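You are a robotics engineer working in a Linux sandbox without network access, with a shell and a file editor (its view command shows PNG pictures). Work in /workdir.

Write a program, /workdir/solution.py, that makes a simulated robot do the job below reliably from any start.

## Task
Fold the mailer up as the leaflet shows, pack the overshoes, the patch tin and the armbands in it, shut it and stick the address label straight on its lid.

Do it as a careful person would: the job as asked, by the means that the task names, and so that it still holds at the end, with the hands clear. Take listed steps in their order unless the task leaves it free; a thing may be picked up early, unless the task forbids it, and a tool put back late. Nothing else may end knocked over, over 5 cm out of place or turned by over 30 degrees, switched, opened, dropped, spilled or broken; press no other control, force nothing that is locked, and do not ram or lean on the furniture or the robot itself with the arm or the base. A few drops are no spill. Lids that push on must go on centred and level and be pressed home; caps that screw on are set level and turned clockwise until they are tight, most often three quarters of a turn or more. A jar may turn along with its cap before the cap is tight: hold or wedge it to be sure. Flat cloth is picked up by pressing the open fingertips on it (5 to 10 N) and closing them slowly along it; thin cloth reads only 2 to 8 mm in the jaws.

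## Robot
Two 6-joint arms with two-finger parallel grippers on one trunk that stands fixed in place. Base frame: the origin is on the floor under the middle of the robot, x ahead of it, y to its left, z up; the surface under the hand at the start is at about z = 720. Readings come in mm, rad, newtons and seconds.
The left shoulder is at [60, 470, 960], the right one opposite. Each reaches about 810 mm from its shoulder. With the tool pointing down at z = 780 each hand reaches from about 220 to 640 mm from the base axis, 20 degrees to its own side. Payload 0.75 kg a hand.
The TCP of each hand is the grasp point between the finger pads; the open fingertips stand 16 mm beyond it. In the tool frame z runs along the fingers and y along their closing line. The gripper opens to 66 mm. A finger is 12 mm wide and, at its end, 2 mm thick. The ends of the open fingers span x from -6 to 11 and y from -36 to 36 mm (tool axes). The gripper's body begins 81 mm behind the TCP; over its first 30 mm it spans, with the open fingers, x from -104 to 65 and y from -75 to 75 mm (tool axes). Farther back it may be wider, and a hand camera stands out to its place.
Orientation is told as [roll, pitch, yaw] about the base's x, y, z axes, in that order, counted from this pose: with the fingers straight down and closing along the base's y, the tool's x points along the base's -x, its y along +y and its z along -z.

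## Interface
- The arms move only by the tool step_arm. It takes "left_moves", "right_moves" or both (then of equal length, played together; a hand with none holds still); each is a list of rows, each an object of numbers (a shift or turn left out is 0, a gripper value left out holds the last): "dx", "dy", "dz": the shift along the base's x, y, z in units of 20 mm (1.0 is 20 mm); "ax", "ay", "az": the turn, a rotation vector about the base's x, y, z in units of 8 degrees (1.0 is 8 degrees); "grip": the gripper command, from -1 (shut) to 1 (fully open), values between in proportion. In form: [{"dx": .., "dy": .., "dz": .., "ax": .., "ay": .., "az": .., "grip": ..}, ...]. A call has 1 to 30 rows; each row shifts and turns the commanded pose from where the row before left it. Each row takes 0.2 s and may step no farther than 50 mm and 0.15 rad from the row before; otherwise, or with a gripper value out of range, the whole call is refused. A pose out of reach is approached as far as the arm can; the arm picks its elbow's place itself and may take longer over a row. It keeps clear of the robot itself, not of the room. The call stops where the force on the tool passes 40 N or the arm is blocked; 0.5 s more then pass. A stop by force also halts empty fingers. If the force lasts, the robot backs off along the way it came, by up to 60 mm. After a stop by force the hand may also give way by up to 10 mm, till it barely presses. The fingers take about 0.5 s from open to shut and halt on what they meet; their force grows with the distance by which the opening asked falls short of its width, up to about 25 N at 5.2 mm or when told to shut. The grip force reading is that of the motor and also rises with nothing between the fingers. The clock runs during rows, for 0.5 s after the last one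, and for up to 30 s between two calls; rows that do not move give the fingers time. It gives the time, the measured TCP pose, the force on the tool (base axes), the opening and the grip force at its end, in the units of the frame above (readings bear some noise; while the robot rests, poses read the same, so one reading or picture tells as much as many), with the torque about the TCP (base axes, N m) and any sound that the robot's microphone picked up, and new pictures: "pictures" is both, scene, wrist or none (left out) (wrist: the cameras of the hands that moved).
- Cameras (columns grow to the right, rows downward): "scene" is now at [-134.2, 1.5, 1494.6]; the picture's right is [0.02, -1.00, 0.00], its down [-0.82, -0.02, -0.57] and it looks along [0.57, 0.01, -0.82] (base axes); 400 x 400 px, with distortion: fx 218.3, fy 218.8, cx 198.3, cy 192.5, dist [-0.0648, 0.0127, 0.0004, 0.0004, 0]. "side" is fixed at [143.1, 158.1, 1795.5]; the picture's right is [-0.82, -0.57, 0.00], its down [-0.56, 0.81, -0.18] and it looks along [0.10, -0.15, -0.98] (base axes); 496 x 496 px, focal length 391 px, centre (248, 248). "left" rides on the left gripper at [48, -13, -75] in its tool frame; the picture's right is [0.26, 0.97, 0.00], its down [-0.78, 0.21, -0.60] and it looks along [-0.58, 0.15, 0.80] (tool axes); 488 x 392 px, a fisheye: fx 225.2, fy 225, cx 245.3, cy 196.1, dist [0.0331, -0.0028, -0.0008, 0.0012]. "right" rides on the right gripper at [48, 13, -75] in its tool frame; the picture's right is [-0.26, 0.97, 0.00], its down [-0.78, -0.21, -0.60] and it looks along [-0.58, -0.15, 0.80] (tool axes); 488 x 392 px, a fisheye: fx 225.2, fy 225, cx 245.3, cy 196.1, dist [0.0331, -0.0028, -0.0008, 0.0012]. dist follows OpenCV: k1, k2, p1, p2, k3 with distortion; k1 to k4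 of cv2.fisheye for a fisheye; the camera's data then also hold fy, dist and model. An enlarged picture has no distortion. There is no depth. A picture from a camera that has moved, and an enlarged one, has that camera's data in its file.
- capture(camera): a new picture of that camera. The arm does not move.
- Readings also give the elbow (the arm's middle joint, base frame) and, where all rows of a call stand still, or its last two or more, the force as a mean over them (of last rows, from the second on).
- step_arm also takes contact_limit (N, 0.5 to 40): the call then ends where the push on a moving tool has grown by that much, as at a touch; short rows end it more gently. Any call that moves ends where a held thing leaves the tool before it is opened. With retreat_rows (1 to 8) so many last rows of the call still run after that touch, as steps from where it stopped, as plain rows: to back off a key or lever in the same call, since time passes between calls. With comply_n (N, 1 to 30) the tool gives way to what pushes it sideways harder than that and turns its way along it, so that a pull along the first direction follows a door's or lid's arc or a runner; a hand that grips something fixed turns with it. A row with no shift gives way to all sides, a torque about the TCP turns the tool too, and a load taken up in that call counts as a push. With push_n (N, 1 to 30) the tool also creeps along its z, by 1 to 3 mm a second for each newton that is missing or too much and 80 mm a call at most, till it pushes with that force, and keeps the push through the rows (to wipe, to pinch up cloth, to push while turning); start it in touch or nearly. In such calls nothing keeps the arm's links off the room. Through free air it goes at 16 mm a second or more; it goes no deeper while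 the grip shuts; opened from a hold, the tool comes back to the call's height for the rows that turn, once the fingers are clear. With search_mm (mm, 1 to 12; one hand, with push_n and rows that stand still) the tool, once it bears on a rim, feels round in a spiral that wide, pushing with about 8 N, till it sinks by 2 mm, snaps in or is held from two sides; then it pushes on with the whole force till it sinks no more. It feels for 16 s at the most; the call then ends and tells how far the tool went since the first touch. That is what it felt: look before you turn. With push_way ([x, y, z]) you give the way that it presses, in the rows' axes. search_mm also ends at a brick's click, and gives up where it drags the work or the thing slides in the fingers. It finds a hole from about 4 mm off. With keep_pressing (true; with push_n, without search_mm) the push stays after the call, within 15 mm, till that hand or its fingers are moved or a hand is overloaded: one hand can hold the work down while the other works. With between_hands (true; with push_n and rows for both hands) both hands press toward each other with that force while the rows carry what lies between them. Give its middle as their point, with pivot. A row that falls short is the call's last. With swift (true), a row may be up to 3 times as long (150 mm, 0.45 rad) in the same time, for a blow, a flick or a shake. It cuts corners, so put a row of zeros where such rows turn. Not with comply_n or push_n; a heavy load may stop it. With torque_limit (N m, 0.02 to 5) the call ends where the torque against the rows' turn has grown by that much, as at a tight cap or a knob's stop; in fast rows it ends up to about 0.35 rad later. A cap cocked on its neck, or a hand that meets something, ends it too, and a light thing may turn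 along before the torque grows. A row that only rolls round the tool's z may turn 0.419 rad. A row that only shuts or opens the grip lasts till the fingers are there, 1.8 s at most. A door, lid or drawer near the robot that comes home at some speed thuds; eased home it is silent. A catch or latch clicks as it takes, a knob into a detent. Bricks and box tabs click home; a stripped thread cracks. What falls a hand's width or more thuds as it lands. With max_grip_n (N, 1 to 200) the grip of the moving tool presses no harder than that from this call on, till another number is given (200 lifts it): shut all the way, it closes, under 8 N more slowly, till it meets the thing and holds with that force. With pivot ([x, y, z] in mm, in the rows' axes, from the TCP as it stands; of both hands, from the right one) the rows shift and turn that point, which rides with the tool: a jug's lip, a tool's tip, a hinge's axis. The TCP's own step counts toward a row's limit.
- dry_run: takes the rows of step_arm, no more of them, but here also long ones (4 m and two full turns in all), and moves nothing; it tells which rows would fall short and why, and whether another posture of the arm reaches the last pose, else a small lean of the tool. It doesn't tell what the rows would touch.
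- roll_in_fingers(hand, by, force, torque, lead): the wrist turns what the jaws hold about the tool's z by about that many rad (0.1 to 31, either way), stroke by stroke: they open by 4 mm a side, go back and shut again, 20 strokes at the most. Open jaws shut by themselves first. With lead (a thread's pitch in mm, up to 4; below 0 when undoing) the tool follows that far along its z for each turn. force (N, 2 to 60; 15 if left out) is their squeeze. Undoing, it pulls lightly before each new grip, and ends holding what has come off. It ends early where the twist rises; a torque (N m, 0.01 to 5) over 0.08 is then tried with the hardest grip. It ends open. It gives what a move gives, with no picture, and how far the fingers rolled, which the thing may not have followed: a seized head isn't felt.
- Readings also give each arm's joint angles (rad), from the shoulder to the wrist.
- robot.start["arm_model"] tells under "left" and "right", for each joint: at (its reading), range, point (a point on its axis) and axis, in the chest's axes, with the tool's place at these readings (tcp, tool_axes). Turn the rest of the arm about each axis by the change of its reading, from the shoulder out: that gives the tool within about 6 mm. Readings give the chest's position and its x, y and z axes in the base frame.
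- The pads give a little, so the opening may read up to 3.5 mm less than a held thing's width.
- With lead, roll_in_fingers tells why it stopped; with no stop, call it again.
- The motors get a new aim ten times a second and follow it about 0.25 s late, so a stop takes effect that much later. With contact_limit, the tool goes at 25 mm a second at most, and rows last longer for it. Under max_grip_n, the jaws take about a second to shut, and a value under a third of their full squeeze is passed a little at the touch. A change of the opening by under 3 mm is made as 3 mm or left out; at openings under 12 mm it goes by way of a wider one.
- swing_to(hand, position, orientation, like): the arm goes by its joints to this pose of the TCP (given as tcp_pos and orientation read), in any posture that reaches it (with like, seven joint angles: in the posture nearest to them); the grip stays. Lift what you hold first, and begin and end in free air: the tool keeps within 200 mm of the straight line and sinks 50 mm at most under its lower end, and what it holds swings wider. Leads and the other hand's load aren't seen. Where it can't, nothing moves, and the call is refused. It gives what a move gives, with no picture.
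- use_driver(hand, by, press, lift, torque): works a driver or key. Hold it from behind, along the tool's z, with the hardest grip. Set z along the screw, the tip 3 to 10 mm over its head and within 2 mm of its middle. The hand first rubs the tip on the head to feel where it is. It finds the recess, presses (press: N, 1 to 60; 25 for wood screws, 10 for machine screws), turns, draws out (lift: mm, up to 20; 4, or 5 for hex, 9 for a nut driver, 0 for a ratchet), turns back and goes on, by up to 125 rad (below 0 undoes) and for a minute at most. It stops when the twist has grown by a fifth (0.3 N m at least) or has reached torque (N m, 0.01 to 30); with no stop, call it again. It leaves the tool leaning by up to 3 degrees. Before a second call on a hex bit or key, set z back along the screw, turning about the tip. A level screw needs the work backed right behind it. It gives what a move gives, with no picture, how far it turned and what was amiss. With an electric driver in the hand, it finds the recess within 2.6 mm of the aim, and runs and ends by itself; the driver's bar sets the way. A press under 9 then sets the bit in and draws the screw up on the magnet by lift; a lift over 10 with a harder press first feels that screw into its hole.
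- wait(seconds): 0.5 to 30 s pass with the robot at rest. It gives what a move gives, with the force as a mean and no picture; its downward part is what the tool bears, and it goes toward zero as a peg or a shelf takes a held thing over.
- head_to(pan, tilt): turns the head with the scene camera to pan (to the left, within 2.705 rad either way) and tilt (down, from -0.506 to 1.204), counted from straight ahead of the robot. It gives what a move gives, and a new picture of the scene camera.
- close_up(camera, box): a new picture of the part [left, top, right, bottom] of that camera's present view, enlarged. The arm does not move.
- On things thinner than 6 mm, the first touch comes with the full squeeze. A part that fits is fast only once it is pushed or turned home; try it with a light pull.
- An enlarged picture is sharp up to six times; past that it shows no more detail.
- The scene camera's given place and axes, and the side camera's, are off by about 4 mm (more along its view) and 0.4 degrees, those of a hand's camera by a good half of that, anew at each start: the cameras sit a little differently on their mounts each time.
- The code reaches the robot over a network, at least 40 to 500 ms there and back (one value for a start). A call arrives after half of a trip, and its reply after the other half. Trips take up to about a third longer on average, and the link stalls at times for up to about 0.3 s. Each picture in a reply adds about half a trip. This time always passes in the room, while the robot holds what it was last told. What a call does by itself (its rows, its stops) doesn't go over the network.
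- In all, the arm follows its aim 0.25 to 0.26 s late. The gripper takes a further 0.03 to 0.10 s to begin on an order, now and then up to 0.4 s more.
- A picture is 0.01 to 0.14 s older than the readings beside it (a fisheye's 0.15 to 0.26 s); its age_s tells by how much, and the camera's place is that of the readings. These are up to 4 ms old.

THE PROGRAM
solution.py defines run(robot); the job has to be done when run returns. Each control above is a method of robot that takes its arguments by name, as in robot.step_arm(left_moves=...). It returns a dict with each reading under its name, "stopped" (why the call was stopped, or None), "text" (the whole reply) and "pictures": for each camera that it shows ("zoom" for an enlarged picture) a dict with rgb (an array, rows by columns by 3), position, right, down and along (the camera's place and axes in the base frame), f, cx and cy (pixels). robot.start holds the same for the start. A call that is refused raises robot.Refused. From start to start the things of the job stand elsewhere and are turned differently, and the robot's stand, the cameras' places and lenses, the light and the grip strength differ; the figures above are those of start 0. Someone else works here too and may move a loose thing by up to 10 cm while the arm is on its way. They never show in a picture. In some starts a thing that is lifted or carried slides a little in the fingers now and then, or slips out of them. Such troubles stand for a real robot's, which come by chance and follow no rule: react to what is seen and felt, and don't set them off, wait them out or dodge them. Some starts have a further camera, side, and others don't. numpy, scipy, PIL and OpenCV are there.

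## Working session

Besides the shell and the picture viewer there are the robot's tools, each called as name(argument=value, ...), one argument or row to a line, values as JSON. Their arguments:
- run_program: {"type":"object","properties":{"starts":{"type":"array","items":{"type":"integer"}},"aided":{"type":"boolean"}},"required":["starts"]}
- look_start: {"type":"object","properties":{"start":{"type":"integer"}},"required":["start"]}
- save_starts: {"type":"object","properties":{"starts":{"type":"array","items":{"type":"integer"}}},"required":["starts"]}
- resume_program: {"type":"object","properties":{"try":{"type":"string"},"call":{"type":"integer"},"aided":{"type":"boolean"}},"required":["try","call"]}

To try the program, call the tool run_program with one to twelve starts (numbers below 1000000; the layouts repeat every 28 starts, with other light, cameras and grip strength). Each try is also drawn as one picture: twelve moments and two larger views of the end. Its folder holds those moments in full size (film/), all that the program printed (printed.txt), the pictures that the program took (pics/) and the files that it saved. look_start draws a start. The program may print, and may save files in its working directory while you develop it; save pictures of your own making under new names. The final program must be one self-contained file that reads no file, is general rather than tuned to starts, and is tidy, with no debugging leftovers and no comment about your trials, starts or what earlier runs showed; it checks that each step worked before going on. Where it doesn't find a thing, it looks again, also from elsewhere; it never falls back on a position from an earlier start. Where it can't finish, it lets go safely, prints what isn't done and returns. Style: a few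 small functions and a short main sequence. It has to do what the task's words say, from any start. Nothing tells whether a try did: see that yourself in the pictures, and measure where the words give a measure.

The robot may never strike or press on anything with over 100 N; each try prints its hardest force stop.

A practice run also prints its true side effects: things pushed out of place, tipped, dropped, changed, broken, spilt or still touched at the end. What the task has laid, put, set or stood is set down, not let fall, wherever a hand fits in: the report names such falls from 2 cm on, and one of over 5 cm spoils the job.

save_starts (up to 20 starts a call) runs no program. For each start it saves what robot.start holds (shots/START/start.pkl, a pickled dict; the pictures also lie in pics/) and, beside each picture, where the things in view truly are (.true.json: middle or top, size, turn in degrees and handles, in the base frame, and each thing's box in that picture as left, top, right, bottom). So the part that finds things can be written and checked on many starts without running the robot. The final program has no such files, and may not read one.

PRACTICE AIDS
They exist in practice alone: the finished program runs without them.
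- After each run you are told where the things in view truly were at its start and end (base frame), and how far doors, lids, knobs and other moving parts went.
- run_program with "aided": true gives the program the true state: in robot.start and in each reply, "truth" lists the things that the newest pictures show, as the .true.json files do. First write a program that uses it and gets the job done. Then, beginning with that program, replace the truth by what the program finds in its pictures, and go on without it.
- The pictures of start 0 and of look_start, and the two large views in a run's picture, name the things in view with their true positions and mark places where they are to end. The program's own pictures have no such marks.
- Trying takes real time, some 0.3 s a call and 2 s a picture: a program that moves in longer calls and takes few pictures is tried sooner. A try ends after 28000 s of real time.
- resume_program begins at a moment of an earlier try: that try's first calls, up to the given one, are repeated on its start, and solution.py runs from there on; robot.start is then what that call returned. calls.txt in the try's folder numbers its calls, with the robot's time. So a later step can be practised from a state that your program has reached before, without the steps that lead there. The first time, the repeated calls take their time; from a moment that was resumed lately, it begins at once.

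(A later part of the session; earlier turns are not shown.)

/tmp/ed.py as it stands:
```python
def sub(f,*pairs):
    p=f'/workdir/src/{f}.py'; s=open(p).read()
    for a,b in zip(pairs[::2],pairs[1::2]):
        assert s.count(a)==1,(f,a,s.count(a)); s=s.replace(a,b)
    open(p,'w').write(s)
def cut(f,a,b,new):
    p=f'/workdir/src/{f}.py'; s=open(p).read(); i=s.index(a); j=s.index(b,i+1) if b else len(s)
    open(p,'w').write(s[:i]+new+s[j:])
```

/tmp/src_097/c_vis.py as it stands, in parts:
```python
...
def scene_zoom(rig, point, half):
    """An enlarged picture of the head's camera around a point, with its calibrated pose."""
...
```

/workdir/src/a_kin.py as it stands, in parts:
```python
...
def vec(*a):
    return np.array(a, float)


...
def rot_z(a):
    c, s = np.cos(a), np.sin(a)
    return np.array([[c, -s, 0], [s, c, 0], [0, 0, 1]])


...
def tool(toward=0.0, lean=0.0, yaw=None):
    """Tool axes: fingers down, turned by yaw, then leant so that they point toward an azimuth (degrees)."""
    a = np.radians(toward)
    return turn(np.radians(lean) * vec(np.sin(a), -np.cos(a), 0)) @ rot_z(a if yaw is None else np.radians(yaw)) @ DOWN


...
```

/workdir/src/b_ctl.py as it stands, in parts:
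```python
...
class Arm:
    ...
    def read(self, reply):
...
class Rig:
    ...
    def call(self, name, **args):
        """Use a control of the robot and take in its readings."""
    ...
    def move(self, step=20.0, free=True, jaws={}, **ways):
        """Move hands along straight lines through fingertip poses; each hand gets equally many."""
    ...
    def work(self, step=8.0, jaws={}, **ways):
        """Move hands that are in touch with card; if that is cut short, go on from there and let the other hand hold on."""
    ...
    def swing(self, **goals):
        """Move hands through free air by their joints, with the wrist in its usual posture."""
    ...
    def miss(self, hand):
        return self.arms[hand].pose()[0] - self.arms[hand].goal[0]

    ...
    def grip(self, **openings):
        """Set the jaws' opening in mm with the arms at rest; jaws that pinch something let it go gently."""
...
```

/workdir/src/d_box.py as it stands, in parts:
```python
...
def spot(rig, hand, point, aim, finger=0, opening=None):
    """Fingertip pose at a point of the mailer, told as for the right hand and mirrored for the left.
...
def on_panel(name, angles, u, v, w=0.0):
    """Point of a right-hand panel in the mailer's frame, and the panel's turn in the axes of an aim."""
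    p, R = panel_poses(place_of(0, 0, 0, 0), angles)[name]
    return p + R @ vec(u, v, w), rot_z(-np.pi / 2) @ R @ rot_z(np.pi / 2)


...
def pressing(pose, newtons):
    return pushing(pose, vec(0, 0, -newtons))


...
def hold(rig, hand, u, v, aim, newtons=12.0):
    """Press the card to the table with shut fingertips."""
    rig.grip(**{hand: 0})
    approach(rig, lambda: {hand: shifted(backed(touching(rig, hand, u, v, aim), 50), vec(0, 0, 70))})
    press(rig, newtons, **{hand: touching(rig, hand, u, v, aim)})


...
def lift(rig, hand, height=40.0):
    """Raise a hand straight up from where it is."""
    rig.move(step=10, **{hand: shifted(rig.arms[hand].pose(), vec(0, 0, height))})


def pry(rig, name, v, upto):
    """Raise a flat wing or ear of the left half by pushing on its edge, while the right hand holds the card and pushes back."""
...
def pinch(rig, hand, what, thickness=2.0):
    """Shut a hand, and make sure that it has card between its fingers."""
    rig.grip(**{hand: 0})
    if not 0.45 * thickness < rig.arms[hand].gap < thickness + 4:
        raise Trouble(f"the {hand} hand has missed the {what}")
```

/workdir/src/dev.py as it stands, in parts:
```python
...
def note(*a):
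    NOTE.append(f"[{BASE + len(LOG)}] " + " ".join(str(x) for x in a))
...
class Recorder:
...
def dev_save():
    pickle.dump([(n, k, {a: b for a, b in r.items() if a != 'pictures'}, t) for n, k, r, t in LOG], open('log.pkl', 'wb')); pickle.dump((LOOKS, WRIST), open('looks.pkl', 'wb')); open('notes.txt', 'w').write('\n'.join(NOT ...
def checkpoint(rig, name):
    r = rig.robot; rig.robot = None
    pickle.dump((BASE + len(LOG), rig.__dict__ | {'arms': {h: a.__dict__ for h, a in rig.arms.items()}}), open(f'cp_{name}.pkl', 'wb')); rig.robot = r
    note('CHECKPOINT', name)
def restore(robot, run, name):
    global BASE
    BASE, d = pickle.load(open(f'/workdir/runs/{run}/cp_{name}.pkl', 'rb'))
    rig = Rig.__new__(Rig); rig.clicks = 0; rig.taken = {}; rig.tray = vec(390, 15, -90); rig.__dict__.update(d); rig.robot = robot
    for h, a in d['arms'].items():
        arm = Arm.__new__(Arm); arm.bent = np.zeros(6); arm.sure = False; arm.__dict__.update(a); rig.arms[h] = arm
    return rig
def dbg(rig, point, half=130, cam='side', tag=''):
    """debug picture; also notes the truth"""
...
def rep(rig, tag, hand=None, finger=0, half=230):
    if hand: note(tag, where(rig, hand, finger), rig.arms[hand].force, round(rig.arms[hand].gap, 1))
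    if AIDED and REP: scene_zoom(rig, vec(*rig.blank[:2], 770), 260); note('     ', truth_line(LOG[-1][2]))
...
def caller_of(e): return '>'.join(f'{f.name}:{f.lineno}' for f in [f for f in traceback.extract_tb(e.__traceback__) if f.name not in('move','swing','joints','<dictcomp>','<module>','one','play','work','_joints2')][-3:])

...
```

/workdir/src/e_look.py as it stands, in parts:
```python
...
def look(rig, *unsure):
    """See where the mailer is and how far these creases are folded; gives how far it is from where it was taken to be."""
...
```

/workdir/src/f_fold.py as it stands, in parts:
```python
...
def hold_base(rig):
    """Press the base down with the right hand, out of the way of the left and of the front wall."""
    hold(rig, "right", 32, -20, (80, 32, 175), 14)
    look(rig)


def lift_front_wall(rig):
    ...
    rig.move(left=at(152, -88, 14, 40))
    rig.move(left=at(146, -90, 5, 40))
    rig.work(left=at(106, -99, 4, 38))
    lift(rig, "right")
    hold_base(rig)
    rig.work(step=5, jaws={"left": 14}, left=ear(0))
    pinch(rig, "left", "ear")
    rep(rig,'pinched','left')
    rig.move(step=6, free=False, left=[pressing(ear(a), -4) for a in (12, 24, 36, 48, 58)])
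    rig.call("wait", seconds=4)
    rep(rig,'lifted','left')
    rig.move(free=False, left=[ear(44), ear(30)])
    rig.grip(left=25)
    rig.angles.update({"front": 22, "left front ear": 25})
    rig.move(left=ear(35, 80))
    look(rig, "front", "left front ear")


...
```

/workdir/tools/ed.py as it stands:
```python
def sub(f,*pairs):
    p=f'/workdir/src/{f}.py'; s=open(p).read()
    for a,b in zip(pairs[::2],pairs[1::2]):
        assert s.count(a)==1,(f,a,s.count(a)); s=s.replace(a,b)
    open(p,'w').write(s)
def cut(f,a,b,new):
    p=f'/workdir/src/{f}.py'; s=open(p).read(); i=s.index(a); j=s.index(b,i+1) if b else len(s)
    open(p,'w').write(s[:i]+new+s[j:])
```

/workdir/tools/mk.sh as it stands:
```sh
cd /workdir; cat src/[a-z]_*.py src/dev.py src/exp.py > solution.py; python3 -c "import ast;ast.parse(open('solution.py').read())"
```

```bash
cd /workdir; grep -h -E "SEE lift_front_wall.*front:" runs/09[0-5]_*/notes.txt | grep -o "front:[0-9]*" | tr '\n' ' '; cat > src/exp.py <<'EOF'
def run(robot):
    rig = restore(Recorder(robot), '098_start117', 's1') if 0 else restore(Recorder(robot), '095_start117', 's1')
    def at(u, v, z, lean):
        return spot(rig, "left", (u, v, z), (90, lean, 0), -1)
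    def ear(front, depth=13):
        p, R = on_panel("right front ear", {"front": front, "right front ear": 54}, 90 + depth, -99)
        return spot(rig, "left", p, R @ rot_z(np.radians(-0.6 * front)) @ tool(90, 90, 0))
    try:
        rig.grip(left=60)
        rig.swing(left=at(147, -80, 80, 12))
        hold(rig, "right", 20, -80, (90, 25, 0), 14)
        look(rig)
        pry(rig, "left front ear", -80, 48)
        rig.move(left=at(152, -88, 14, 40))
        rig.move(left=at(146, -90, 5, 40))
        rig.work(left=at(106, -99, 4, 38))
        lift(rig, "right")
        hold_base(rig)
        rig.work(step=5, jaws={"left": 14}, left=ear(0))
        pinch(rig, "left", "ear")
        checkpoint(rig,'pinched')
        rep(rig,'pinched','left')
        for a in (12,24,36,48,58,68,76):
            rig.move(step=6, free=False, left=pressing(ear(a), -4))
            rep(rig,(a,rig.miss('left')),'left'); note(rig.miss('right'), rig.arms['right'].force)
            if a in (48,76): scene_zoom(rig,vec(*rig.blank[:2],750)+[-50,60,0],90); dbg(rig,vec(*rig.blank[:2],750)+[-50,60,0],90) if hasattr(rig,'side') else 0
        rig.call("wait", seconds=4)
        rig.move(free=False, left=[ear(60),ear(44), ear(30)])
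        rig.grip(left=25)
        rig.angles.update({"front": 22, "left front ear": 25})
        rig.move(left=ear(35, 80))
        look(rig, "front", "left front ear")
    except Exception as e: print(caller_of(e), repr(e)[:150])
    finally: dev_save()
EOF
sh tools/mk.sh
```

```text
front:19 front:19 front:12 front:14 front:11 front:15 front:17 front:15 front:18 front:14 front:18 front:18 front:17 front:12 front:17 front:19 front:18 front:15 front:18 
```

resume_program(
  try="095_start117",
  call=124,
  aided=true,
)

```text
start 117: the program ran to its end; ended at 316 s after 50 calls; force stops 0; side effects: mailer is still touched; picture: runs/099_start117/film.png
truly, at the start (base frame, mm): mailer middle [305.0, 122.0, 721.0], turned -89.0 degrees; overshoes middle [486.0, 478.0, 737.0], turned 6.0 degrees; mailer inside top [309.0, 122.0, 723.0], turned -89.0 degrees; patch tin middle [389.0, 452.0, 737.0], turned -78.0 degrees; armbands middle [311.0, 446.0, 737.0], turned -73.0 degrees; address label middle [408.0, -204.0, 795.0], turned -87.0 degrees; mailer right outer wall middle [307.0, -3.0, 721.0], turned to -0.0 degrees (shut 90.0, open 0.0); mailer right wall top middle [308.0, -38.0, 721.0], turned to 0.0 degrees (shut 90.0, open 0.0); mailer right front ear middle [223.0, 7.0, 721.0], turned to -0.0 degrees (shut 90.0, open 0.0); mailer right inner wall middle [308.0, -72.0, 721.0], turned to 0.0 degrees (shut 90.0, open 0.0); mailer right back ear middle [391.0, 9.0, 721.0], turned to 0.0 degrees (shut 90.0, open 0.0); mailer front wall middle [220.0, 121.0, 721.0], turned to 0.0 degrees (shut 90.0, open 0.0); mailer back wall middle [391.0, 123.0, 721.0], turned to -0.0 degrees (shut 90.0, open 0.0); mailer right lid wing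 middle [477.0, 19.0, 721.0], turned to 0.0 degrees (shut 90.0, open 0.0); mailer lid middle [475.0, 124.0, 721.0], turned to -0.0 degrees (shut 90.0, open 0.0); mailer left front ear middle [220.0, 234.0, 721.0], turned to -0.0 degrees (shut 90.0, open 0.0)
truly, at the end (base frame, mm): mailer middle [380.0, 98.0, 721.0], turned -91.0 degrees; overshoes middle [486.0, 478.0, 737.0], turned 6.0 degrees; mailer inside top [384.0, 98.0, 723.0], turned -91.0 degrees; patch tin middle [389.0, 452.0, 737.0], turned -78.0 degrees; armbands middle [311.0, 446.0, 737.0], turned -73.0 degrees; address label middle [408.0, -204.0, 795.0], turned -87.0 degrees; mailer front wall middle [297.0, 99.0, 733.0], turned to 22.6 degrees (shut 90.0, open 0.0); mailer left front ear middle [305.0, 209.0, 745.0], turned to 32.5 degrees (shut 90.0, open 0.0); mailer right outer wall middle [379.0, -27.0, 722.0], turned to 0.8 degrees (shut 90.0, open 0.0); mailer right front ear middle [297.0, -14.0, 733.0], turned to 0.4 degrees (shut 90.0, open 0.0); mailer back wall middle [439.0, 98.0, 753.0], turned to 81.8 degrees (shut 90.0, open 0.0); mailer left wall top middle [382.0, 258.0, 722.0], turned to -0.0 degrees (shut 90.0, open 0.0); mailer left outer wall middle [382.0, 223.0, 722.0], turned to 0.0 degrees (shut 90.0, open 0.0); mailer left inner wall middle [382.0, 293.0, 722.0], turned to -0.0 degrees (shut 90.0, open 0.0); mailer right back ear middle [440.0, -16.0, 751.0], turned to -6.0 degrees (shut 90.0, open 0.0); mailer right wall top middle [378.0, -61.0, 722.0], turned to 0.0 degrees (shut 90.0, open 0.0)
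truly, parts that move: mailer right outer wall turns from 90 (shut) to 0 (open) degrees: -0 at the start, -0 to 2.2 on the way, 0.8 at the end; mailer right wall top turns from 90 (shut) to 0 (open) degrees: 0 at the start, 0 to 0 on the way, 0 at the end; mailer right front ear turns from 90 (shut) to 0 (open) degrees: -0 at the start, -0 to 0.5 on the way, 0.4 at the end; mailer right inner wall turns from 90 (shut) to 0 (open) degrees: 0 at the start, 0 to 0 on the way, -0 at the end; mailer right back ear turns from 90 (shut) to 0 (open) degrees: 0 at the start, -6 to 0 on the way, -6 at the end; mailer front wall turns from 90 (shut) to 0 (open) degrees: 0 at the start, 0 to 43.8 on the way, 22.6 at the end; mailer back wall turns from 90 (shut) to 0 (open) degrees: -0 at the start, -0 to 83.6 on the way, 81.8 at the end; mailer right lid wing turns from 90 (shut) to 0 (open) degrees: 0 at the start, 0 to 0.1 on the way, 0.1 at the end
```

```bash
cd /workdir; sed -n '/CHECKPOINT pinched/,$p' runs/099_start117/notes.txt | cut -c1-200; ls runs/099_start117/pics | tail -16
```

```text
[152] CHECKPOINT pinched
[152] pinched [ 96.3 -99.3  11.8] [2.9 0.1 4. ] 1.9
[153]       Lfrea=52 bawa=82 Rbaea=-6 mailer@[381.0, 99.0, 721.0],-91.0,0
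[154] (12, array([-3.4, -2.2, -3. ])) [ 95.4 -99.2  18.1] [ -3.6  -0.6 -15.5] 1.9
[155]       Lfrea=54 frwa=6 bawa=82 Rbaea=-6 mailer@[380.0, 99.0, 722.0],-90.0,0
[155] [-1.  -2.4 -1.1] [ 5.4  5.  15.3]
[156] (24, array([-5.7, -2.2, -3.6])) [ 95.3 -96.5  25.9] [ -4.6  -1.  -17.2] 2.2
[157]       Lfrea=54 frwa=13 Rouwa=2 bawa=82 Rbaea=-6 mailer@[380.0, 99.0, 723.0],-90.0,1
[157] [-1.  -2.3 -0.3] [ 4.9  4.3 15. ]
[158] (36, array([-8.3, -2.5, -2.9])) [ 95.  -92.5  33.6] [ -8.2  -1.8 -16. ] 2.7
[159]       Lfrea=55 frwa=21 Rouwa=2 bawa=82 Rbaea=-6 mailer@[381.0, 99.0, 724.0],-91.0,2
[159] [-0.7 -2.4  0.4] [ 4.6  4.1 16.6]
[160] (48, array([-7.6, -1.9, -2.4])) [ 95.6 -83.9  39.6] [-14.8   2.5   1.1] 3.1
[161]       Lfrea=56 frwa=30 Rouwa=2 bawa=82 Rbaea=-6 mailer@[382.0, 98.0, 725.0],-91.0,2
[161] [ 0.5 -2.8  0.5] [ 6.2  5.1 16.3]
[163] (58, array([-9.5, -2.1, -2.2])) [ 95.4 -78.4  43. ] [-17.5   3.7   0.8] 3.9
[164]       Lfrea=57 frwa=35 Rouwa=2 bawa=82 Rbaea=-6 mailer@[383.0, 98.0, 725.0],-92.0,2
[164] [ 1.3 -3.1  0.6] [ 6.7  4.6 15.4]
[165] (68, array([-8.9, -1.7, -2. ])) [ 95.8 -69.9  45.1] [-18.    4.2   2.9] 4.8
[166]       Lfrea=59 frwa=40 Rouwa=2 bawa=82 Rbaea=-6 mailer@[386.0, 96.0, 725.0],-94.0,2
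[166] [ 2.3 -3.9  0.5] [ 6.6  4.2 15. ]
[167] (76, array([-9.4, -1.7, -1.1])) [ 95.7 -64.   46.6] [-18.9   3.8   3.1] 5.4
[168]       Lfrea=59 frwa=44 Rouwa=2 bawa=82 Rbaea=-6 mailer@[387.0, 95.0, 725.0],-95.0,2
[168] [ 3.1 -4.3  0.7] [ 7.1  5.1 14. ]
[174]        frwa=23 Lfrea=32 Rouwa=1 bawa=82 Rbaea=-6 mailer@[380.0, 98.0, 721.0],-91.0,0
[174] SEE look [374.  99. -91.] moved [-1. -1.  0.] err [0. 0. 0.] doubt 49 front:23/22.6 left front ear:30/32.5 back:83/81.8
194_zoom.json
194_zoom.png
196_zoom.json
196_zoom.png
197_zoom.json
197_zoom.png
199_zoom.json
199_zoom.png
201_zoom.json
201_zoom.png
203_zoom.json
203_zoom.png
204_zoom.json
204_zoom.png
210_zoom.json
210_zoom.png
```

```bash
cd /workdir; cat > /tmp/e4.py <<'EOF'
exec(open('/workdir/tools/ed.py').read())
sub('f_fold','for a in (12, 24, 36, 48, 58)])','for a in (12, 24, 36, 48, 58, 68)])',
 'left=[ear(44), ear(30)])','left=[ear(a) for a in (56, 44, 32)])')
EOF
python3 /tmp/e4.py; cp src/full.txt src/exp.py; sh tools/mk.sh
```

```text
(no output)
```

run_program(
  starts=[121,122,123,124,125,126,127,128,129,145],
)

```text
start 121: the program ran to its end; ended at 1349 s after 595 calls; force stops 0; side effects: none; picture: runs/100_start121/film.png
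truly, at the start (base frame, mm): mailer middle [333.0, 29.0, 721.0], turned -91.0 degrees; overshoes middle [394.0, 490.0, 737.0], turned 93.0 degrees; mailer inside top [337.0, 29.0, 723.0], turned -91.0 degrees; patch tin middle [415.0, 392.0, 737.0], turned 9.0 degrees; armbands middle [418.0, 314.0, 737.0], turned 14.0 degrees; address label middle [368.0, -263.0, 795.0], turned -118.0 degrees; mailer right outer wall middle [331.0, -96.0, 721.0], turned to -0.0 degrees (shut 90.0, open 0.0); small order board middle [408.0, 406.0, 724.0], turned 9.0 degrees; mailer left inner wall middle [335.0, 224.0, 721.0], turned to 0.0 degrees (shut 90.0, open 0.0); mailer right back ear middle [416.0, -85.0, 721.0], turned to 0.0 degrees (shut 90.0, open 0.0); mailer back wall middle [418.0, 29.0, 721.0], turned to -0.0 degrees (shut 90.0, open 0.0); mailer right wall top middle [331.0, -130.0, 721.0], turned to 0.0 degrees (shut 90.0, open 0.0); mailer right front ear middle [247.0, -83.0, 721.0], turned to -0.0 degrees (shut 90.0, open 0.0); mailer left wall top middle [334.0, 189.0, 721.0], turned to 0.0 degrees (shut 90.0, open 0.0); mailer front wall middle [247.0, 30.0, 721.0], turned to 0.0 degrees (shut 90.0, open 0.0); mailer right inner wall middle [331.0, -165.0, 721.0], turned to 0.0 degrees (shut 90.0, open 0.0)
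truly, at the end (base frame, mm): mailer middle [386.0, 3.0, 721.0], turned -88.0 degrees; overshoes middle [394.0, -26.0, 731.0], turned 0.0 degrees; mailer inside top [390.0, 3.0, 723.0], turned -88.0 degrees; patch tin middle [394.0, -27.0, 748.0], turned -44.0 degrees; armbands middle [390.0, 34.0, 731.0], turned 2.0 degrees; address label middle [390.0, -16.0, 784.0], turned -88.0 degrees; small order board middle [407.0, 407.0, 724.0], turned 9.0 degrees; label feeder middle [406.0, -283.0, 757.0], turned -118.0 degrees
truly, parts that move: mailer right outer wall turns from 90 (shut) to 0 (open) degrees: -0 at the start, -0 to 90.5 on the way, 89.6 at the end; mailer left inner wall turns from 90 (shut) to 0 (open) degrees: 0 at the start, 0 to 109.3 on the way, 99.2 at the end; mailer right back ear turns from 90 (shut) to 0 (open) degrees: 0 at the start, -7.8 to 145.5 on the way, 89.5 at the end; mailer back wall turns from 90 (shut) to 0 (open) degrees: -0 at the start, -0 to 145 on the way, 91.1 at the end; mailer right wall top turns from 90 (shut) to 0 (open) degrees: 0 at the start, 0 to 99.4 on the way, 85.4 at the end; mailer right front ear turns from 90 (shut) to 0 (open) degrees: -0 at the start, -0 to 160.1 on the way, 89.5 at the end; mailer left wall top turns from 90 (shut) to 0 (open) degrees: 0 at the start, 0 to 94.8 on the way, 80.1 at the end; mailer front wall turns from 90 (shut) to 0 (open) degrees: 0 at the start, 0 to 90.4 on the way, 89.3 at the end
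The mailer is folded, packed, shut and labelled.

start 122: the program ran to its end; ended at 1280 s after 589 calls; force stops 0; side effects: none; picture: runs/100_start122/film.png
truly, at the start (base frame, mm): mailer middle [272.0, -42.0, 721.0], turned -80.0 degrees; overshoes middle [510.0, 415.0, 737.0], turned 54.0 degrees; mailer inside top [276.0, -41.0, 723.0], turned -80.0 degrees; patch tin middle [464.0, 326.0, 737.0], turned -30.0 degrees; armbands middle [417.0, 263.0, 737.0], turned -25.0 degrees; address label middle [370.0, -368.0, 795.0], turned -74.0 degrees; small order board middle [468.0, 341.0, 724.0], turned -30.0 degrees; mailer right back ear middle [375.0, -139.0, 721.0], turned to 0.0 degrees (shut 90.0, open 0.0); mailer back wall middle [357.0, -27.0, 721.0], turned to -0.0 degrees (shut 90.0, open 0.0); mailer right outer wall middle [294.0, -165.0, 721.0], turned to -0.0 degrees (shut 90.0, open 0.0); mailer right wall top middle [300.0, -199.0, 721.0], turned to 0.0 degrees (shut 90.0, open 0.0); mailer right lid wing middle [458.0, -116.0, 721.0], turned to 0.0 degrees (shut 90.0, open 0.0); mailer lid middle [439.0, -12.0, 721.0], turned to -0.0 degrees (shut 90.0, open 0.0); mailer right inner wall middle [306.0, -233.0, 721.0], turned to 0.0 degrees (shut 90.0, open 0.0); mailer right front ear middle [209.0, -169.0, 721.0], turned to -0.0 degrees (shut 90.0, open 0.0); mailer front wall middle [188.0, -57.0, 721.0], turned to 0.0 degrees (shut 90.0, open 0.0)
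truly, at the end (base frame, mm): mailer middle [392.0, 4.0, 721.0], turned -90.0 degrees; overshoes middle [396.0, -22.0, 731.0], turned -3.0 degrees; mailer inside top [396.0, 4.0, 723.0], turned -90.0 degrees; patch tin middle [396.0, -25.0, 748.0], turned -29.0 degrees; armbands middle [395.0, 34.0, 731.0], turned 179.0 degrees; address label middle [397.0, -17.0, 784.0], turned -90.0 degrees; label feeder middle [411.0, -356.0, 757.0], turned -75.0 degrees; small order board middle [468.0, 341.0, 724.0], turned -30.0 degrees
truly, parts that move: mailer right back ear turns from 90 (shut) to 0 (open) degrees: 0 at the start, -7 to 150.8 on the way, 89.5 at the end; mailer back wall turns from 90 (shut) to 0 (open) degrees: -0 at the start, -0 to 144.4 on the way, 91.1 at the end; mailer right outer wall turns from 90 (shut) to 0 (open) degrees: -0 at the start, -0 to 90.7 on the way, 89.6 at the end; mailer right wall top turns from 90 (shut) to 0 (open) degrees: 0 at the start, 0 to 99.5 on the way, 84 at the end; mailer right lid wing turns from 90 (shut) to 0 (open) degrees: 0 at the start, -0.1 to 154.2 on the way, 90.1 at the end; mailer lid turns from 90 (shut) to 0 (open) degrees: -0 at the start, -3.3 to 91.5 on the way, 91.4 at the end; mailer right inner wall turns from 90 (shut) to 0 (open) degrees: 0 at the start, 0 to 97.5 on the way, 95.3 at the end; mailer right front ear turns from 90 (shut) to 0 (open) degrees: -0 at the start, -0 to 159.6 on the way, 89.5 at the end
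The mailer is folded, packed, shut and labelled.

start 123: the program ran to its end; ended at 1219 s after 601 calls; force stops 0; side effects: none; picture: runs/100_start123/film.png
truly, at the start (base frame, mm): mailer middle [282.0, 44.0, 721.0], turned -62.0 degrees; overshoes middle [368.0, 354.0, 737.0], turned -172.0 degrees; mailer inside top [286.0, 46.0, 723.0], turned -62.0 degrees; patch tin middle [464.0, 383.0, 737.0], turned 104.0 degrees; armbands middle [542.0, 392.0, 737.0], turned 109.0 degrees; address label middle [412.0, -313.0, 795.0], turned -61.0 degrees; small order board middle [451.0, 374.0, 724.0], turned 104.0 degrees; mailer left lid wing middle [383.0, 217.0, 721.0], turned to 0.0 degrees (shut 90.0, open 0.0); mailer right outer wall middle [341.0, -66.0, 721.0], turned to -0.0 degrees (shut 90.0, open 0.0); mailer right front ear middle [261.0, -96.0, 721.0], turned to -0.0 degrees (shut 90.0, open 0.0); mailer front wall middle [207.0, 4.0, 721.0], turned to 0.0 degrees (shut 90.0, open 0.0); mailer right wall top middle [357.0, -97.0, 721.0], turned to 0.0 degrees (shut 90.0, open 0.0); mailer right back ear middle [410.0, -17.0, 721.0], turned to 0.0 degrees (shut 90.0, open 0.0); mailer left back ear middle [303.0, 184.0, 721.0], turned to 0.0 degrees (shut 90.0, open 0.0); mailer right inner wall middle [373.0, -127.0, 721.0], turned to 0.0 degrees (shut 90.0, open 0.0); mailer back wall middle [358.0, 85.0, 721.0], turned to -0.0 degrees (shut 90.0, open 0.0)
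truly, at the end (base frame, mm): mailer middle [380.0, 12.0, 721.0], turned -95.0 degrees; overshoes middle [383.0, -16.0, 731.0], turned -6.0 degrees; mailer inside top [384.0, 12.0, 723.0], turned -95.0 degrees; patch tin middle [379.0, -19.0, 748.0], turned 66.0 degrees; armbands middle [385.0, 48.0, 731.0], turned -6.0 degrees; address label middle [380.0, -9.0, 784.0], turned -95.0 degrees; small order board middle [451.0, 374.0, 724.0], turned 104.0 degrees; label feeder middle [449.0, -292.0, 757.0], turned -62.0 degrees
truly, parts that move: mailer left lid wing turns from 90 (shut) to 0 (open) degrees: 0 at the start, -19.9 to 156.2 on the way, 91 at the end; mailer right outer wall turns from 90 (shut) to 0 (open) degrees: -0 at the start, -0.1 to 90.5 on the way, 89.6 at the end; mailer right front ear turns from 90 (shut) to 0 (open) degrees: -0 at the start, -0 to 162.5 on the way, 89.5 at the end; mailer front wall turns from 90 (shut) to 0 (open) degrees: 0 at the start, 0 to 90 on the way, 89.3 at the end; mailer right wall top turns from 90 (shut) to 0 (open) degrees: 0 at the start, 0 to 99.4 on the way, 80.3 at the end; mailer right back ear turns from 90 (shut) to 0 (open) degrees: 0 at the start, -7.8 to 153.3 on the way, 89.5 at the end; mailer left back ear turns from 90 (shut) to 0 (open) degrees: 0 at the start, -20.1 to 149.9 on the way, 89.5 at the end; mailer right inner wall turns from 90 (shut) to 0 (open) degrees: 0 at the start, -0.1 to 109.9 on the way, 98.9 at the end
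The mailer is folded, packed, shut and labelled.

start 124: the program ran to its end; ended at 1171 s after 595 calls; force stops 0; side effects: none; picture: runs/100_start124/film.png
truly, at the start (base frame, mm): mailer middle [267.0, 29.0, 721.0], turned -75.0 degrees; overshoes middle [443.0, 344.0, 737.0], turned -104.0 degrees; mailer inside top [271.0, 30.0, 723.0], turned -75.0 degrees; patch tin middle [451.0, 443.0, 737.0], turned 172.0 degrees; armbands middle [472.0, 519.0, 737.0], turned 177.0 degrees; address label middle [346.0, -250.0, 795.0], turned -82.0 degrees; mailer back wall middle [350.0, 51.0, 721.0], turned to -0.0 degrees (shut 90.0, open 0.0); mailer right outer wall middle [300.0, -92.0, 721.0], turned to -0.0 degrees (shut 90.0, open 0.0); mailer right back ear middle [378.0, -60.0, 721.0], turned to 0.0 degrees (shut 90.0, open 0.0); mailer front wall middle [185.0, 7.0, 721.0], turned to 0.0 degrees (shut 90.0, open 0.0); mailer right wall top middle [309.0, -126.0, 721.0], turned to 0.0 degrees (shut 90.0, open 0.0); mailer right front ear middle [216.0, -103.0, 721.0], turned to -0.0 degrees (shut 90.0, open 0.0); mailer lid middle [431.0, 72.0, 721.0], turned to -0.0 degrees (shut 90.0, open 0.0); mailer left outer wall middle [235.0, 149.0, 721.0], turned to -0.0 degrees (shut 90.0, open 0.0); mailer left back ear middle [319.0, 160.0, 721.0], turned to 0.0 degrees (shut 90.0, open 0.0); mailer right inner wall middle [318.0, -159.0, 721.0], turned to 0.0 degrees (shut 90.0, open 0.0)
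truly, at the end (base frame, mm): mailer middle [393.0, 32.0, 721.0], turned -89.0 degrees; overshoes middle [397.0, 5.0, 731.0], turned -6.0 degrees; patch tin middle [397.0, 3.0, 748.0], turned 112.0 degrees; address label middle [395.0, 11.0, 784.0], turned -89.0 degrees; small order board middle [454.0, 428.0, 724.0], turned 172.0 degrees; label feeder middle [389.0, -245.0, 757.0], turned -82.0 degrees
truly, parts that move: mailer back wall turns from 90 (shut) to 0 (open) degrees: -0 at the start, -0 to 143.9 on the way, 91 at the end; mailer right outer wall turns from 90 (shut) to 0 (open) degrees: -0 at the start, -0 to 91.1 on the way, 89.6 at the end; mailer right back ear turns from 90 (shut) to 0 (open) degrees: 0 at the start, -5.7 to 148.9 on the way, 89.5 at the end; mailer front wall turns from 90 (shut) to 0 (open) degrees: 0 at the start, 0 to 90.3 on the way, 89.4 at the end; mailer right wall top turns from 90 (shut) to 0 (open) degrees: 0 at the start, 0 to 99.1 on the way, 80.1 at the end; mailer right front ear turns from 90 (shut) to 0 (open) degrees: -0 at the start, -4.9 to 162.1 on the way, 89.5 at the end; mailer lid turns from 90 (shut) to 0 (open) degrees: -0 at the start, -3.1 to 91.5 on the way, 91.5 at the end; mailer left outer wall turns from 90 (shut) to 0 (open) degrees: -0 at the start, -0 to 94.3 on the way, 89.6 at the end
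The mailer is folded, packed, shut and labelled.

start 125: the program ran to its end; ended at 1227 s after 601 calls; force stops 0; side effects: none; picture: runs/100_start125/film.png
truly, at the start (base frame, mm): mailer middle [285.0, 41.0, 721.0], turned -93.0 degrees; overshoes middle [239.0, 368.0, 737.0], turned 164.0 degrees; mailer inside top [289.0, 41.0, 723.0], turned -93.0 degrees; patch tin middle [339.0, 357.0, 737.0], turned 80.0 degrees; armbands middle [414.0, 334.0, 737.0], turned 85.0 degrees; address label middle [380.0, -321.0, 795.0], turned -60.0 degrees; mailer back wall middle [371.0, 37.0, 721.0], turned to -0.0 degrees (shut 90.0, open 0.0); mailer front wall middle [200.0, 46.0, 721.0], turned to 0.0 degrees (shut 90.0, open 0.0); mailer right outer wall middle [279.0, -84.0, 721.0], turned to -0.0 degrees (shut 90.0, open 0.0); small order board middle [323.0, 354.0, 724.0], turned 80.0 degrees; mailer right back ear middle [364.0, -77.0, 721.0], turned to 0.0 degrees (shut 90.0, open 0.0); mailer right front ear middle [196.0, -68.0, 721.0], turned to -0.0 degrees (shut 90.0, open 0.0); mailer left inner wall middle [295.0, 235.0, 721.0], turned to 0.0 degrees (shut 90.0, open 0.0); mailer right wall top middle [277.0, -118.0, 721.0], turned to 0.0 degrees (shut 90.0, open 0.0); mailer left outer wall middle [292.0, 166.0, 721.0], turned to -0.0 degrees (shut 90.0, open 0.0); mailer left wall top middle [293.0, 201.0, 721.0], turned to 0.0 degrees (shut 90.0, open 0.0)
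truly, at the end (base frame, mm): mailer middle [385.0, 6.0, 721.0], turned -91.0 degrees; overshoes middle [388.0, -17.0, 731.0], turned -1.0 degrees; mailer inside top [389.0, 6.0, 723.0], turned -91.0 degrees; patch tin middle [390.0, -23.0, 748.0], turned 17.0 degrees; armbands middle [389.0, 38.0, 731.0], turned -2.0 degrees; address label middle [388.0, -14.0, 784.0], turned -91.0 degrees; small order board middle [323.0, 354.0, 724.0], turned 80.0 degrees; label feeder middle [417.0, -299.0, 757.0], turned -60.0 degrees
truly, parts that move: mailer back wall turns from 90 (shut) to 0 (open) degrees: -0 at the start, -0 to 143.2 on the way, 91.1 at the end; mailer front wall turns from 90 (shut) to 0 (open) degrees: 0 at the start, 0 to 90.2 on the way, 89.4 at the end; mailer right outer wall turns from 90 (shut) to 0 (open) degrees: -0 at the start, -0 to 90.5 on the way, 89.6 at the end; mailer right back ear turns from 90 (shut) to 0 (open) degrees: 0 at the start, -1.6 to 147 on the way, 89.5 at the end; mailer right front ear turns from 90 (shut) to 0 (open) degrees: -0 at the start, -1.2 to 162.8 on the way, 89.5 at the end; mailer left inner wall turns from 90 (shut) to 0 (open) degrees: 0 at the start, 0 to 110.1 on the way, 98 at the end; mailer right wall top turns from 90 (shut) to 0 (open) degrees: 0 at the start, -0.1 to 99.3 on the way, 83.8 at the end; mailer left outer wall turns from 90 (shut) to 0 (open) degrees: -0 at the start, -0 to 93.8 on the way, 89.6 at the end
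The mailer is folded, packed, shut and labelled.

start 126: the program ran to its end; ended at 1295 s after 595 calls; force stops 0; side effects: none; picture: runs/100_start126/film.png
truly, at the start (base frame, mm): mailer middle [302.0, 36.0, 721.0], turned -95.0 degrees; overshoes middle [413.0, 337.0, 737.0], turned -113.0 degrees; mailer inside top [306.0, 36.0, 723.0], turned -95.0 degrees; patch tin middle [437.0, 434.0, 737.0], turned 163.0 degrees; armbands middle [469.0, 506.0, 737.0], turned 168.0 degrees; address label middle [339.0, -334.0, 795.0], turned -117.0 degrees; mailer back wall middle [387.0, 29.0, 721.0], turned to -0.0 degrees (shut 90.0, open 0.0); mailer right back ear middle [376.0, -84.0, 721.0], turned to 0.0 degrees (shut 90.0, open 0.0); mailer right outer wall middle [292.0, -88.0, 721.0], turned to -0.0 degrees (shut 90.0, open 0.0); mailer lid middle [471.0, 22.0, 721.0], turned to -0.0 degrees (shut 90.0, open 0.0); small order board middle [437.0, 418.0, 724.0], turned 163.0 degrees; mailer right wall top middle [289.0, -123.0, 721.0], turned to 0.0 degrees (shut 90.0, open 0.0); mailer right lid wing middle [462.0, -82.0, 721.0], turned to 0.0 degrees (shut 90.0, open 0.0); mailer front wall middle [217.0, 43.0, 721.0], turned to -0.0 degrees (shut 90.0, open 0.0); mailer left back ear middle [395.0, 143.0, 721.0], turned to 0.0 degrees (shut 90.0, open 0.0); mailer right front ear middle [209.0, -70.0, 721.0], turned to -0.0 degrees (shut 90.0, open 0.0)
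truly, at the end (base frame, mm): mailer middle [384.0, 8.0, 721.0], turned -90.0 degrees; overshoes middle [390.0, -17.0, 731.0], turned -179.0 degrees; mailer inside top [388.0, 8.0, 723.0], turned -90.0 degrees; patch tin middle [391.0, -20.0, 748.0], turned 100.0 degrees; armbands middle [387.0, 42.0, 731.0], turned 1.0 degrees; address label middle [388.0, -10.0, 784.0], turned -89.0 degrees; label feeder middle [378.0, -353.0, 757.0], turned -117.0 degrees; small order board middle [437.0, 418.0, 724.0], turned 163.0 degrees
truly, parts that move: mailer back wall turns from 90 (shut) to 0 (open) degrees: -0 at the start, -0 to 144.3 on the way, 91 at the end; mailer right back ear turns from 90 (shut) to 0 (open) degrees: 0 at the start, -6.1 to 151.1 on the way, 89.5 at the end; mailer right outer wall turns from 90 (shut) to 0 (open) degrees: -0 at the start, -0 to 90.7 on the way, 89.6 at the end; mailer lid turns from 90 (shut) to 0 (open) degrees: -0 at the start, -3.3 to 91.5 on the way, 91.5 at the end; mailer right wall top turns from 90 (shut) to 0 (open) degrees: 0 at the start, -0.1 to 99.4 on the way, 82.3 at the end; mailer right lid wing turns from 90 (shut) to 0 (open) degrees: 0 at the start, -0.3 to 155.2 on the way, 90.9 at the end; mailer front wall turns from 90 (shut) to 0 (open) degrees: -0 at the start, -0 to 89.9 on the way, 89.3 at the end; mailer left back ear turns from 90 (shut) to 0 (open) degrees: 0 at the start, -18.2 to 153.5 on the way, 89.5 at the end
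The mailer is folded, packed, shut and labelled.

start 127: the program ran to its end; ended at 1168 s after 606 calls; force stops 0; side effects: none; picture: runs/100_start127/film.png
truly, at the start (base frame, mm): mailer middle [268.0, -32.0, 721.0], turned -112.0 degrees; overshoes middle [333.0, 418.0, 737.0], turned 141.0 degrees; mailer inside top [272.0, -33.0, 723.0], turned -112.0 degrees; patch tin middle [420.0, 368.0, 737.0], turned 57.0 degrees; armbands middle [480.0, 317.0, 737.0], turned 62.0 degrees; address label middle [322.0, -405.0, 795.0], turned -121.0 degrees; mailer back wall middle [347.0, -63.0, 721.0], turned to -0.0 degrees (shut 90.0, open 0.0); mailer left inner wall middle [339.0, 149.0, 721.0], turned to 0.0 degrees (shut 90.0, open 0.0); mailer front wall middle [189.0, 0.0, 721.0], turned to 0.0 degrees (shut 90.0, open 0.0); mailer left wall top middle [327.0, 117.0, 721.0], turned to 0.0 degrees (shut 90.0, open 0.0); mailer left outer wall middle [314.0, 85.0, 721.0], turned to -0.0 degrees (shut 90.0, open 0.0); mailer left back ear middle [388.0, 43.0, 721.0], turned to 0.0 degrees (shut 90.0, open 0.0); mailer right outer wall middle [222.0, -148.0, 721.0], turned to -0.0 degrees (shut 90.0, open 0.0); mailer right back ear middle [304.0, -168.0, 721.0], turned to 0.0 degrees (shut 90.0, open 0.0); mailer lid middle [425.0, -94.0, 721.0], turned to -0.0 degrees (shut 90.0, open 0.0); small order board middle [404.0, 372.0, 724.0], turned 57.0 degrees
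truly, at the end (base frame, mm): mailer middle [386.0, 9.0, 721.0], turned -92.0 degrees; overshoes middle [391.0, -18.0, 731.0], turned -1.0 degrees; mailer inside top [390.0, 9.0, 723.0], turned -92.0 degrees; patch tin middle [389.0, -26.0, 748.0], turned 0.0 degrees; armbands middle [394.0, 39.0, 731.0], turned -4.0 degrees; address label middle [384.0, -14.0, 784.0], turned -92.0 degrees; label feeder middle [359.0, -427.0, 757.0], turned -121.0 degrees; small order board middle [404.0, 372.0, 724.0], turned 57.0 degrees
truly, parts that move: mailer back wall turns from 90 (shut) to 0 (open) degrees: -0 at the start, -0 to 144.7 on the way, 91.1 at the end; mailer left inner wall turns from 90 (shut) to 0 (open) degrees: 0 at the start, -0.1 to 109.5 on the way, 98.6 at the end; mailer front wall turns from 90 (shut) to 0 (open) degrees: 0 at the start, 0 to 90.1 on the way, 89.3 at the end; mailer left wall top turns from 90 (shut) to 0 (open) degrees: 0 at the start, 0 to 96.6 on the way, 80.7 at the end; mailer left outer wall turns from 90 (shut) to 0 (open) degrees: -0 at the start, -0 to 94 on the way, 89.6 at the end; mailer left back ear turns from 90 (shut) to 0 (open) degrees: 0 at the start, -19.1 to 152.6 on the way, 89.5 at the end; mailer right outer wall turns from 90 (shut) to 0 (open) degrees: -0 at the start, -0 to 90.5 on the way, 89.6 at the end; mailer right back ear turns from 90 (shut) to 0 (open) degrees: 0 at the start, -6.7 to 150.7 on the way, 89.5 at the end
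The mailer is folded, packed, shut and labelled.

start 128: the program ran to its end; ended at 859 s after 408 calls; force stops 0; side effects: none; picture: runs/100_start128/film.png
truly, at the start (base frame, mm): mailer middle [269.0, -24.0, 721.0], turned -122.0 degrees; overshoes middle [357.0, 317.0, 737.0], turned -155.0 degrees; mailer inside top [273.0, -26.0, 723.0], turned -122.0 degrees; patch tin middle [440.0, 373.0, 737.0], turned 121.0 degrees; armbands middle [512.0, 404.0, 737.0], turned 126.0 degrees; address label middle [359.0, -361.0, 795.0], turned -84.0 degrees; mailer back wall middle [342.0, -69.0, 721.0], turned to -0.0 degrees (shut 90.0, open 0.0); mailer left back ear middle [401.0, 28.0, 721.0], turned to 0.0 degrees (shut 90.0, open 0.0); mailer lid middle [413.0, -114.0, 721.0], turned to -0.0 degrees (shut 90.0, open 0.0); mailer left outer wall middle [336.0, 82.0, 721.0], turned to -0.0 degrees (shut 90.0, open 0.0); mailer left lid wing middle [469.0, -25.0, 721.0], turned to 0.0 degrees (shut 90.0, open 0.0); mailer left wall top middle [354.0, 112.0, 721.0], turned to 0.0 degrees (shut 90.0, open 0.0); small order board middle [430.0, 361.0, 724.0], turned 121.0 degrees; mailer right back ear middle [280.0, -165.0, 721.0], turned to 0.0 degrees (shut 90.0, open 0.0); mailer front wall middle [197.0, 21.0, 721.0], turned to 0.0 degrees (shut 90.0, open 0.0); mailer left inner wall middle [372.0, 141.0, 721.0], turned to 0.0 degrees (shut 90.0, open 0.0)
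truly, at the end (base frame, mm): mailer middle [387.0, 12.0, 721.0], turned -89.0 degrees; overshoes middle [356.0, 318.0, 737.0], turned -154.0 degrees; mailer inside top [391.0, 12.0, 723.0], turned -89.0 degrees; patch tin middle [440.0, 373.0, 737.0], turned 121.0 degrees; armbands middle [512.0, 404.0, 737.0], turned 126.0 degrees; address label middle [359.0, -361.0, 795.0], turned -84.0 degrees; label feeder middle [402.0, -356.0, 757.0], turned -84.0 degrees; small order board middle [430.0, 361.0, 724.0], turned 121.0 degrees
truly, parts that move: mailer back wall turns from 90 (shut) to 0 (open) degrees: -0 at the start, -0 to 143.5 on the way, 89.7 at the end; mailer left back ear turns from 90 (shut) to 0 (open) degrees: 0 at the start, -16.3 to 151.4 on the way, 89.5 at the end; mailer lid turns from 90 (shut) to 0 (open) degrees: -0 at the start, -0.5 to 13.2 on the way, 0.3 at the end; mailer left outer wall turns from 90 (shut) to 0 (open) degrees: -0 at the start, -0 to 93.7 on the way, 89.6 at the end; mailer left lid wing turns from 90 (shut) to 0 (open) degrees: 0 at the start, -18.1 to 42.5 on the way, 2.4 at the end; mailer left wall top turns from 90 (shut) to 0 (open) degrees: 0 at the start, 0 to 93 on the way, 80.8 at the end; mailer right back ear turns from 90 (shut) to 0 (open) degrees: 0 at the start, -4.9 to 148.8 on the way, 89.5 at the end; mailer front wall turns from 90 (shut) to 0 (open) degrees: 0 at the start, 0 to 89.9 on the way, 89.7 at the end
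Trying to pack the overshoes: the hand does not see the overshoes.
Trying to pack the overshoes: the hand does not see the overshoes.
Trying to pack the overshoes: the hand does not see the overshoes.
Trying to pack the overshoes: the hand does not see the overshoes.
Stopped: it did not work in four tries. Not done: pack the overshoes; pack the patch tin; pack the armbands; fold the left wing in; fold the right wing in; shut the lid; take the label; lay the label on the lid; press the label on; see that the lid stays shut; see that the label is straight.

start 129: the program ran to its end; ended at 779 s after 375 calls; force stops 3, the hardest at 40 N; side effects: none; picture: runs/100_start129/film.png
truly, at the start (base frame, mm): mailer middle [283.0, 107.0, 721.0], turned -68.0 degrees; overshoes middle [519.0, 462.0, 737.0], turned -37.0 degrees; mailer inside top [287.0, 108.0, 723.0], turned -68.0 degrees; patch tin middle [431.0, 510.0, 737.0], turned -121.0 degrees; armbands middle [369.0, 560.0, 737.0], turned -116.0 degrees; address label middle [376.0, -264.0, 795.0], turned -73.0 degrees; mailer right outer wall middle [330.0, -9.0, 721.0], turned to -0.0 degrees (shut 90.0, open 0.0); mailer right front ear middle [248.0, -30.0, 721.0], turned to -0.0 degrees (shut 90.0, open 0.0); mailer right wall top middle [343.0, -42.0, 721.0], turned to 0.0 degrees (shut 90.0, open 0.0); mailer front wall middle [204.0, 75.0, 721.0], turned to 0.0 degrees (shut 90.0, open 0.0); small order board middle [446.0, 507.0, 724.0], turned -121.0 degrees; mailer right back ear middle [404.0, 33.0, 721.0], turned to 0.0 degrees (shut 90.0, open 0.0); mailer right inner wall middle [356.0, -73.0, 721.0], turned to 0.0 degrees (shut 90.0, open 0.0); mailer back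 wall middle [363.0, 139.0, 721.0], turned to -0.0 degrees (shut 90.0, open 0.0); mailer left inner wall middle [211.0, 287.0, 721.0], turned to 0.0 degrees (shut 90.0, open 0.0); mailer left lid wing middle [402.0, 268.0, 721.0], turned to 0.0 degrees (shut 90.0, open 0.0)
truly, at the end (base frame, mm): mailer middle [402.0, 70.0, 721.0], turned -91.0 degrees; overshoes middle [519.0, 462.0, 737.0], turned -37.0 degrees; mailer inside top [406.0, 70.0, 723.0], turned -91.0 degrees; patch tin middle [431.0, 510.0, 737.0], turned -121.0 degrees; armbands middle [369.0, 560.0, 737.0], turned -116.0 degrees; address label middle [376.0, -264.0, 795.0], turned -73.0 degrees; small order board middle [446.0, 507.0, 724.0], turned -121.0 degrees; label feeder middle [418.0, -251.0, 757.0], turned -73.0 degrees; mailer left wall top middle [404.0, 201.0, 774.0], turned to 56.2 degrees (shut 90.0, open 0.0); mailer left inner wall middle [403.0, 174.0, 794.0], turned to 39.7 degrees (shut 90.0, open 0.0); mailer left lid wing middle [473.0, 174.0, 836.0], turned to 2.7 degrees (shut 90.0, open 0.0); mailer left front ear middle [348.0, 159.0, 760.0], turned to 94.3 degrees (shut 90.0, open 0.0); mailer left outer wall middle [403.0, 183.0, 746.0], turned to 51.6 degrees (shut 90.0, open 0.0)
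truly, parts that move: mailer right outer wall turns from 90 (shut) to 0 (open) degrees: -0 at the start, -0 to 2.1 on the way, 0 at the end; mailer right front ear turns from 90 (shut) to 0 (open) degrees: -0 at the start, -1.3 to 0.4 on the way, -0.9 at the end; mailer right wall top turns from 90 (shut) to 0 (open) degrees: 0 at the start, 0 to 0.6 on the way, 0.1 at the end; mailer front wall turns from 90 (shut) to 0 (open) degrees: 0 at the start, 0 to 88 on the way, 50.1 at the end; mailer right back ear turns from 90 (shut) to 0 (open) degrees: 0 at the start, -4.9 to 149.6 on the way, 86.6 at the end; mailer right inner wall turns from 90 (shut) to 0 (open) degrees: 0 at the start, -0.1 to 0 on the way, -0.1 at the end; mailer back wall turns from 90 (shut) to 0 (open) degrees: -0 at the start, -0 to 144.1 on the way, 81.4 at the end; mailer left inner wall turns from 90 (shut) to 0 (open) degrees: 0 at the start, 0 to 109.5 on the way, 39.7 at the end
Trying to fold the left side: the arm was stopped: stopped in row 2 (left hand): the held thing left the tool; the commanded pose is now the measured one.
Trying to fold the left side: the arm was stopped: stopped in row 2 (left hand): the force on the tool passed its limit at 40 N (the readings are from after the stop); the commanded pose is now the measured one.
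Trying to fold the left side: the arm was stopped: stopped in row 2 (left hand): the force on the tool passed its limit at 40 N (the readings are from after the stop); the commanded pose is now the measured one.
Trying to fold the left side: the arm was stopped: stopped in row 2 (left hand): the force on the tool passed its limit at 40 N (the readings are from after the stop); the commanded pose is now the measured one.
Stopped: it did not work in four tries. Not done: fold the left side; fold the right side; pack the overshoes; pack the patch tin; pack the armbands; fold the left wing in; fold the right wing in; shut the lid; take the label; lay the label on the lid; press the label on; see that the lid stays shut; see that the label is straight.

start 145: the program ran to its end; ended at 1258 s after 560 calls; force stops 0; side effects: none; picture: runs/100_start145/film.png
truly, at the start (base frame, mm): mailer middle [306.0, 122.0, 721.0], turned -89.0 degrees; overshoes middle [486.0, 478.0, 737.0], turned 6.0 degrees; mailer inside top [310.0, 122.0, 723.0], turned -89.0 degrees; patch tin middle [389.0, 452.0, 737.0], turned -78.0 degrees; armbands middle [311.0, 446.0, 737.0], turned -73.0 degrees; address label middle [408.0, -204.0, 795.0], turned -87.0 degrees; mailer right outer wall middle [307.0, -3.0, 721.0], turned to -0.0 degrees (shut 90.0, open 0.0); mailer right front ear middle [223.0, 7.0, 721.0], turned to -0.0 degrees (shut 90.0, open 0.0); mailer right wall top middle [308.0, -38.0, 721.0], turned to 0.0 degrees (shut 90.0, open 0.0); mailer right back ear middle [391.0, 9.0, 721.0], turned to 0.0 degrees (shut 90.0, open 0.0); mailer right inner wall middle [308.0, -72.0, 721.0], turned to 0.0 degrees (shut 90.0, open 0.0); mailer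 front wall middle [220.0, 120.0, 721.0], turned to 0.0 degrees (shut 90.0, open 0.0); mailer back wall middle [391.0, 123.0, 721.0], turned to -0.0 degrees (shut 90.0, open 0.0); mailer right lid wing middle [477.0, 19.0, 721.0], turned to 0.0 degrees (shut 90.0, open 0.0); small order board middle [403.0, 460.0, 724.0], turned -78.0 degrees; mailer lid middle [475.0, 124.0, 721.0], turned to -0.0 degrees (shut 90.0, open 0.0)
truly, at the end (base frame, mm): mailer middle [390.0, 77.0, 721.0], turned -91.0 degrees; overshoes middle [397.0, 50.0, 731.0], turned 175.0 degrees; mailer inside top [394.0, 77.0, 723.0], turned -91.0 degrees; patch tin middle [395.0, 50.0, 748.0], turned -170.0 degrees; armbands middle [392.0, 108.0, 731.0], turned 179.0 degrees; address label middle [351.0, -197.0, 720.0], turned -97.0 degrees; small order board middle [403.0, 460.0, 724.0], turned -78.0 degrees; mailer left wall top middle [391.0, 168.0, 785.0], turned to 85.2 degrees (shut 90.0, open 0.0); mailer left front ear middle [360.0, 168.0, 752.0], turned to 89.5 degrees (shut 90.0, open 0.0); label feeder middle [453.0, -201.0, 757.0], turned -89.0 degrees
truly, parts that move: mailer right outer wall turns from 90 (shut) to 0 (open) degrees: -0 at the start, -1 to 90.4 on the way, 89.6 at the end; mailer right front ear turns from 90 (shut) to 0 (open) degrees: -0 at the start, -4.5 to 165.3 on the way, 89.5 at the end; mailer right wall top turns from 90 (shut) to 0 (open) degrees: 0 at the start, -1.5 to 99.2 on the way, 84.6 at the end; mailer right back ear turns from 90 (shut) to 0 (open) degrees: 0 at the start, -6.9 to 146.4 on the way, 89.5 at the end; mailer right inner wall turns from 90 (shut) to 0 (open) degrees: 0 at the start, -1.4 to 101.3 on the way, 94.7 at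 the end; mailer front wall turns from 90 (shut) to 0 (open) degrees: 0 at the start, 0 to 91.2 on the way, 89.2 at the end; mailer back wall turns from 90 (shut) to 0 (open) degrees: -0 at the start, -0 to 144.6 on the way, 91.2 at the end; mailer right lid wing turns from 90 (shut) to 0 (open) degrees: 0 at the start, -0.4 to 146.8 on the way, 89.1 at the end
Trying to take the label: the label is not to be seen.
Trying to take the label: the label is not to be seen.
Trying to take the label: the label is not to be seen.
Trying to take the label: the label is not to be seen.
Stopped: it did not work in four tries. Not done: take the label; lay the label on the lid; press the label on; see that the lid stays shut; see that the label is straight.
```

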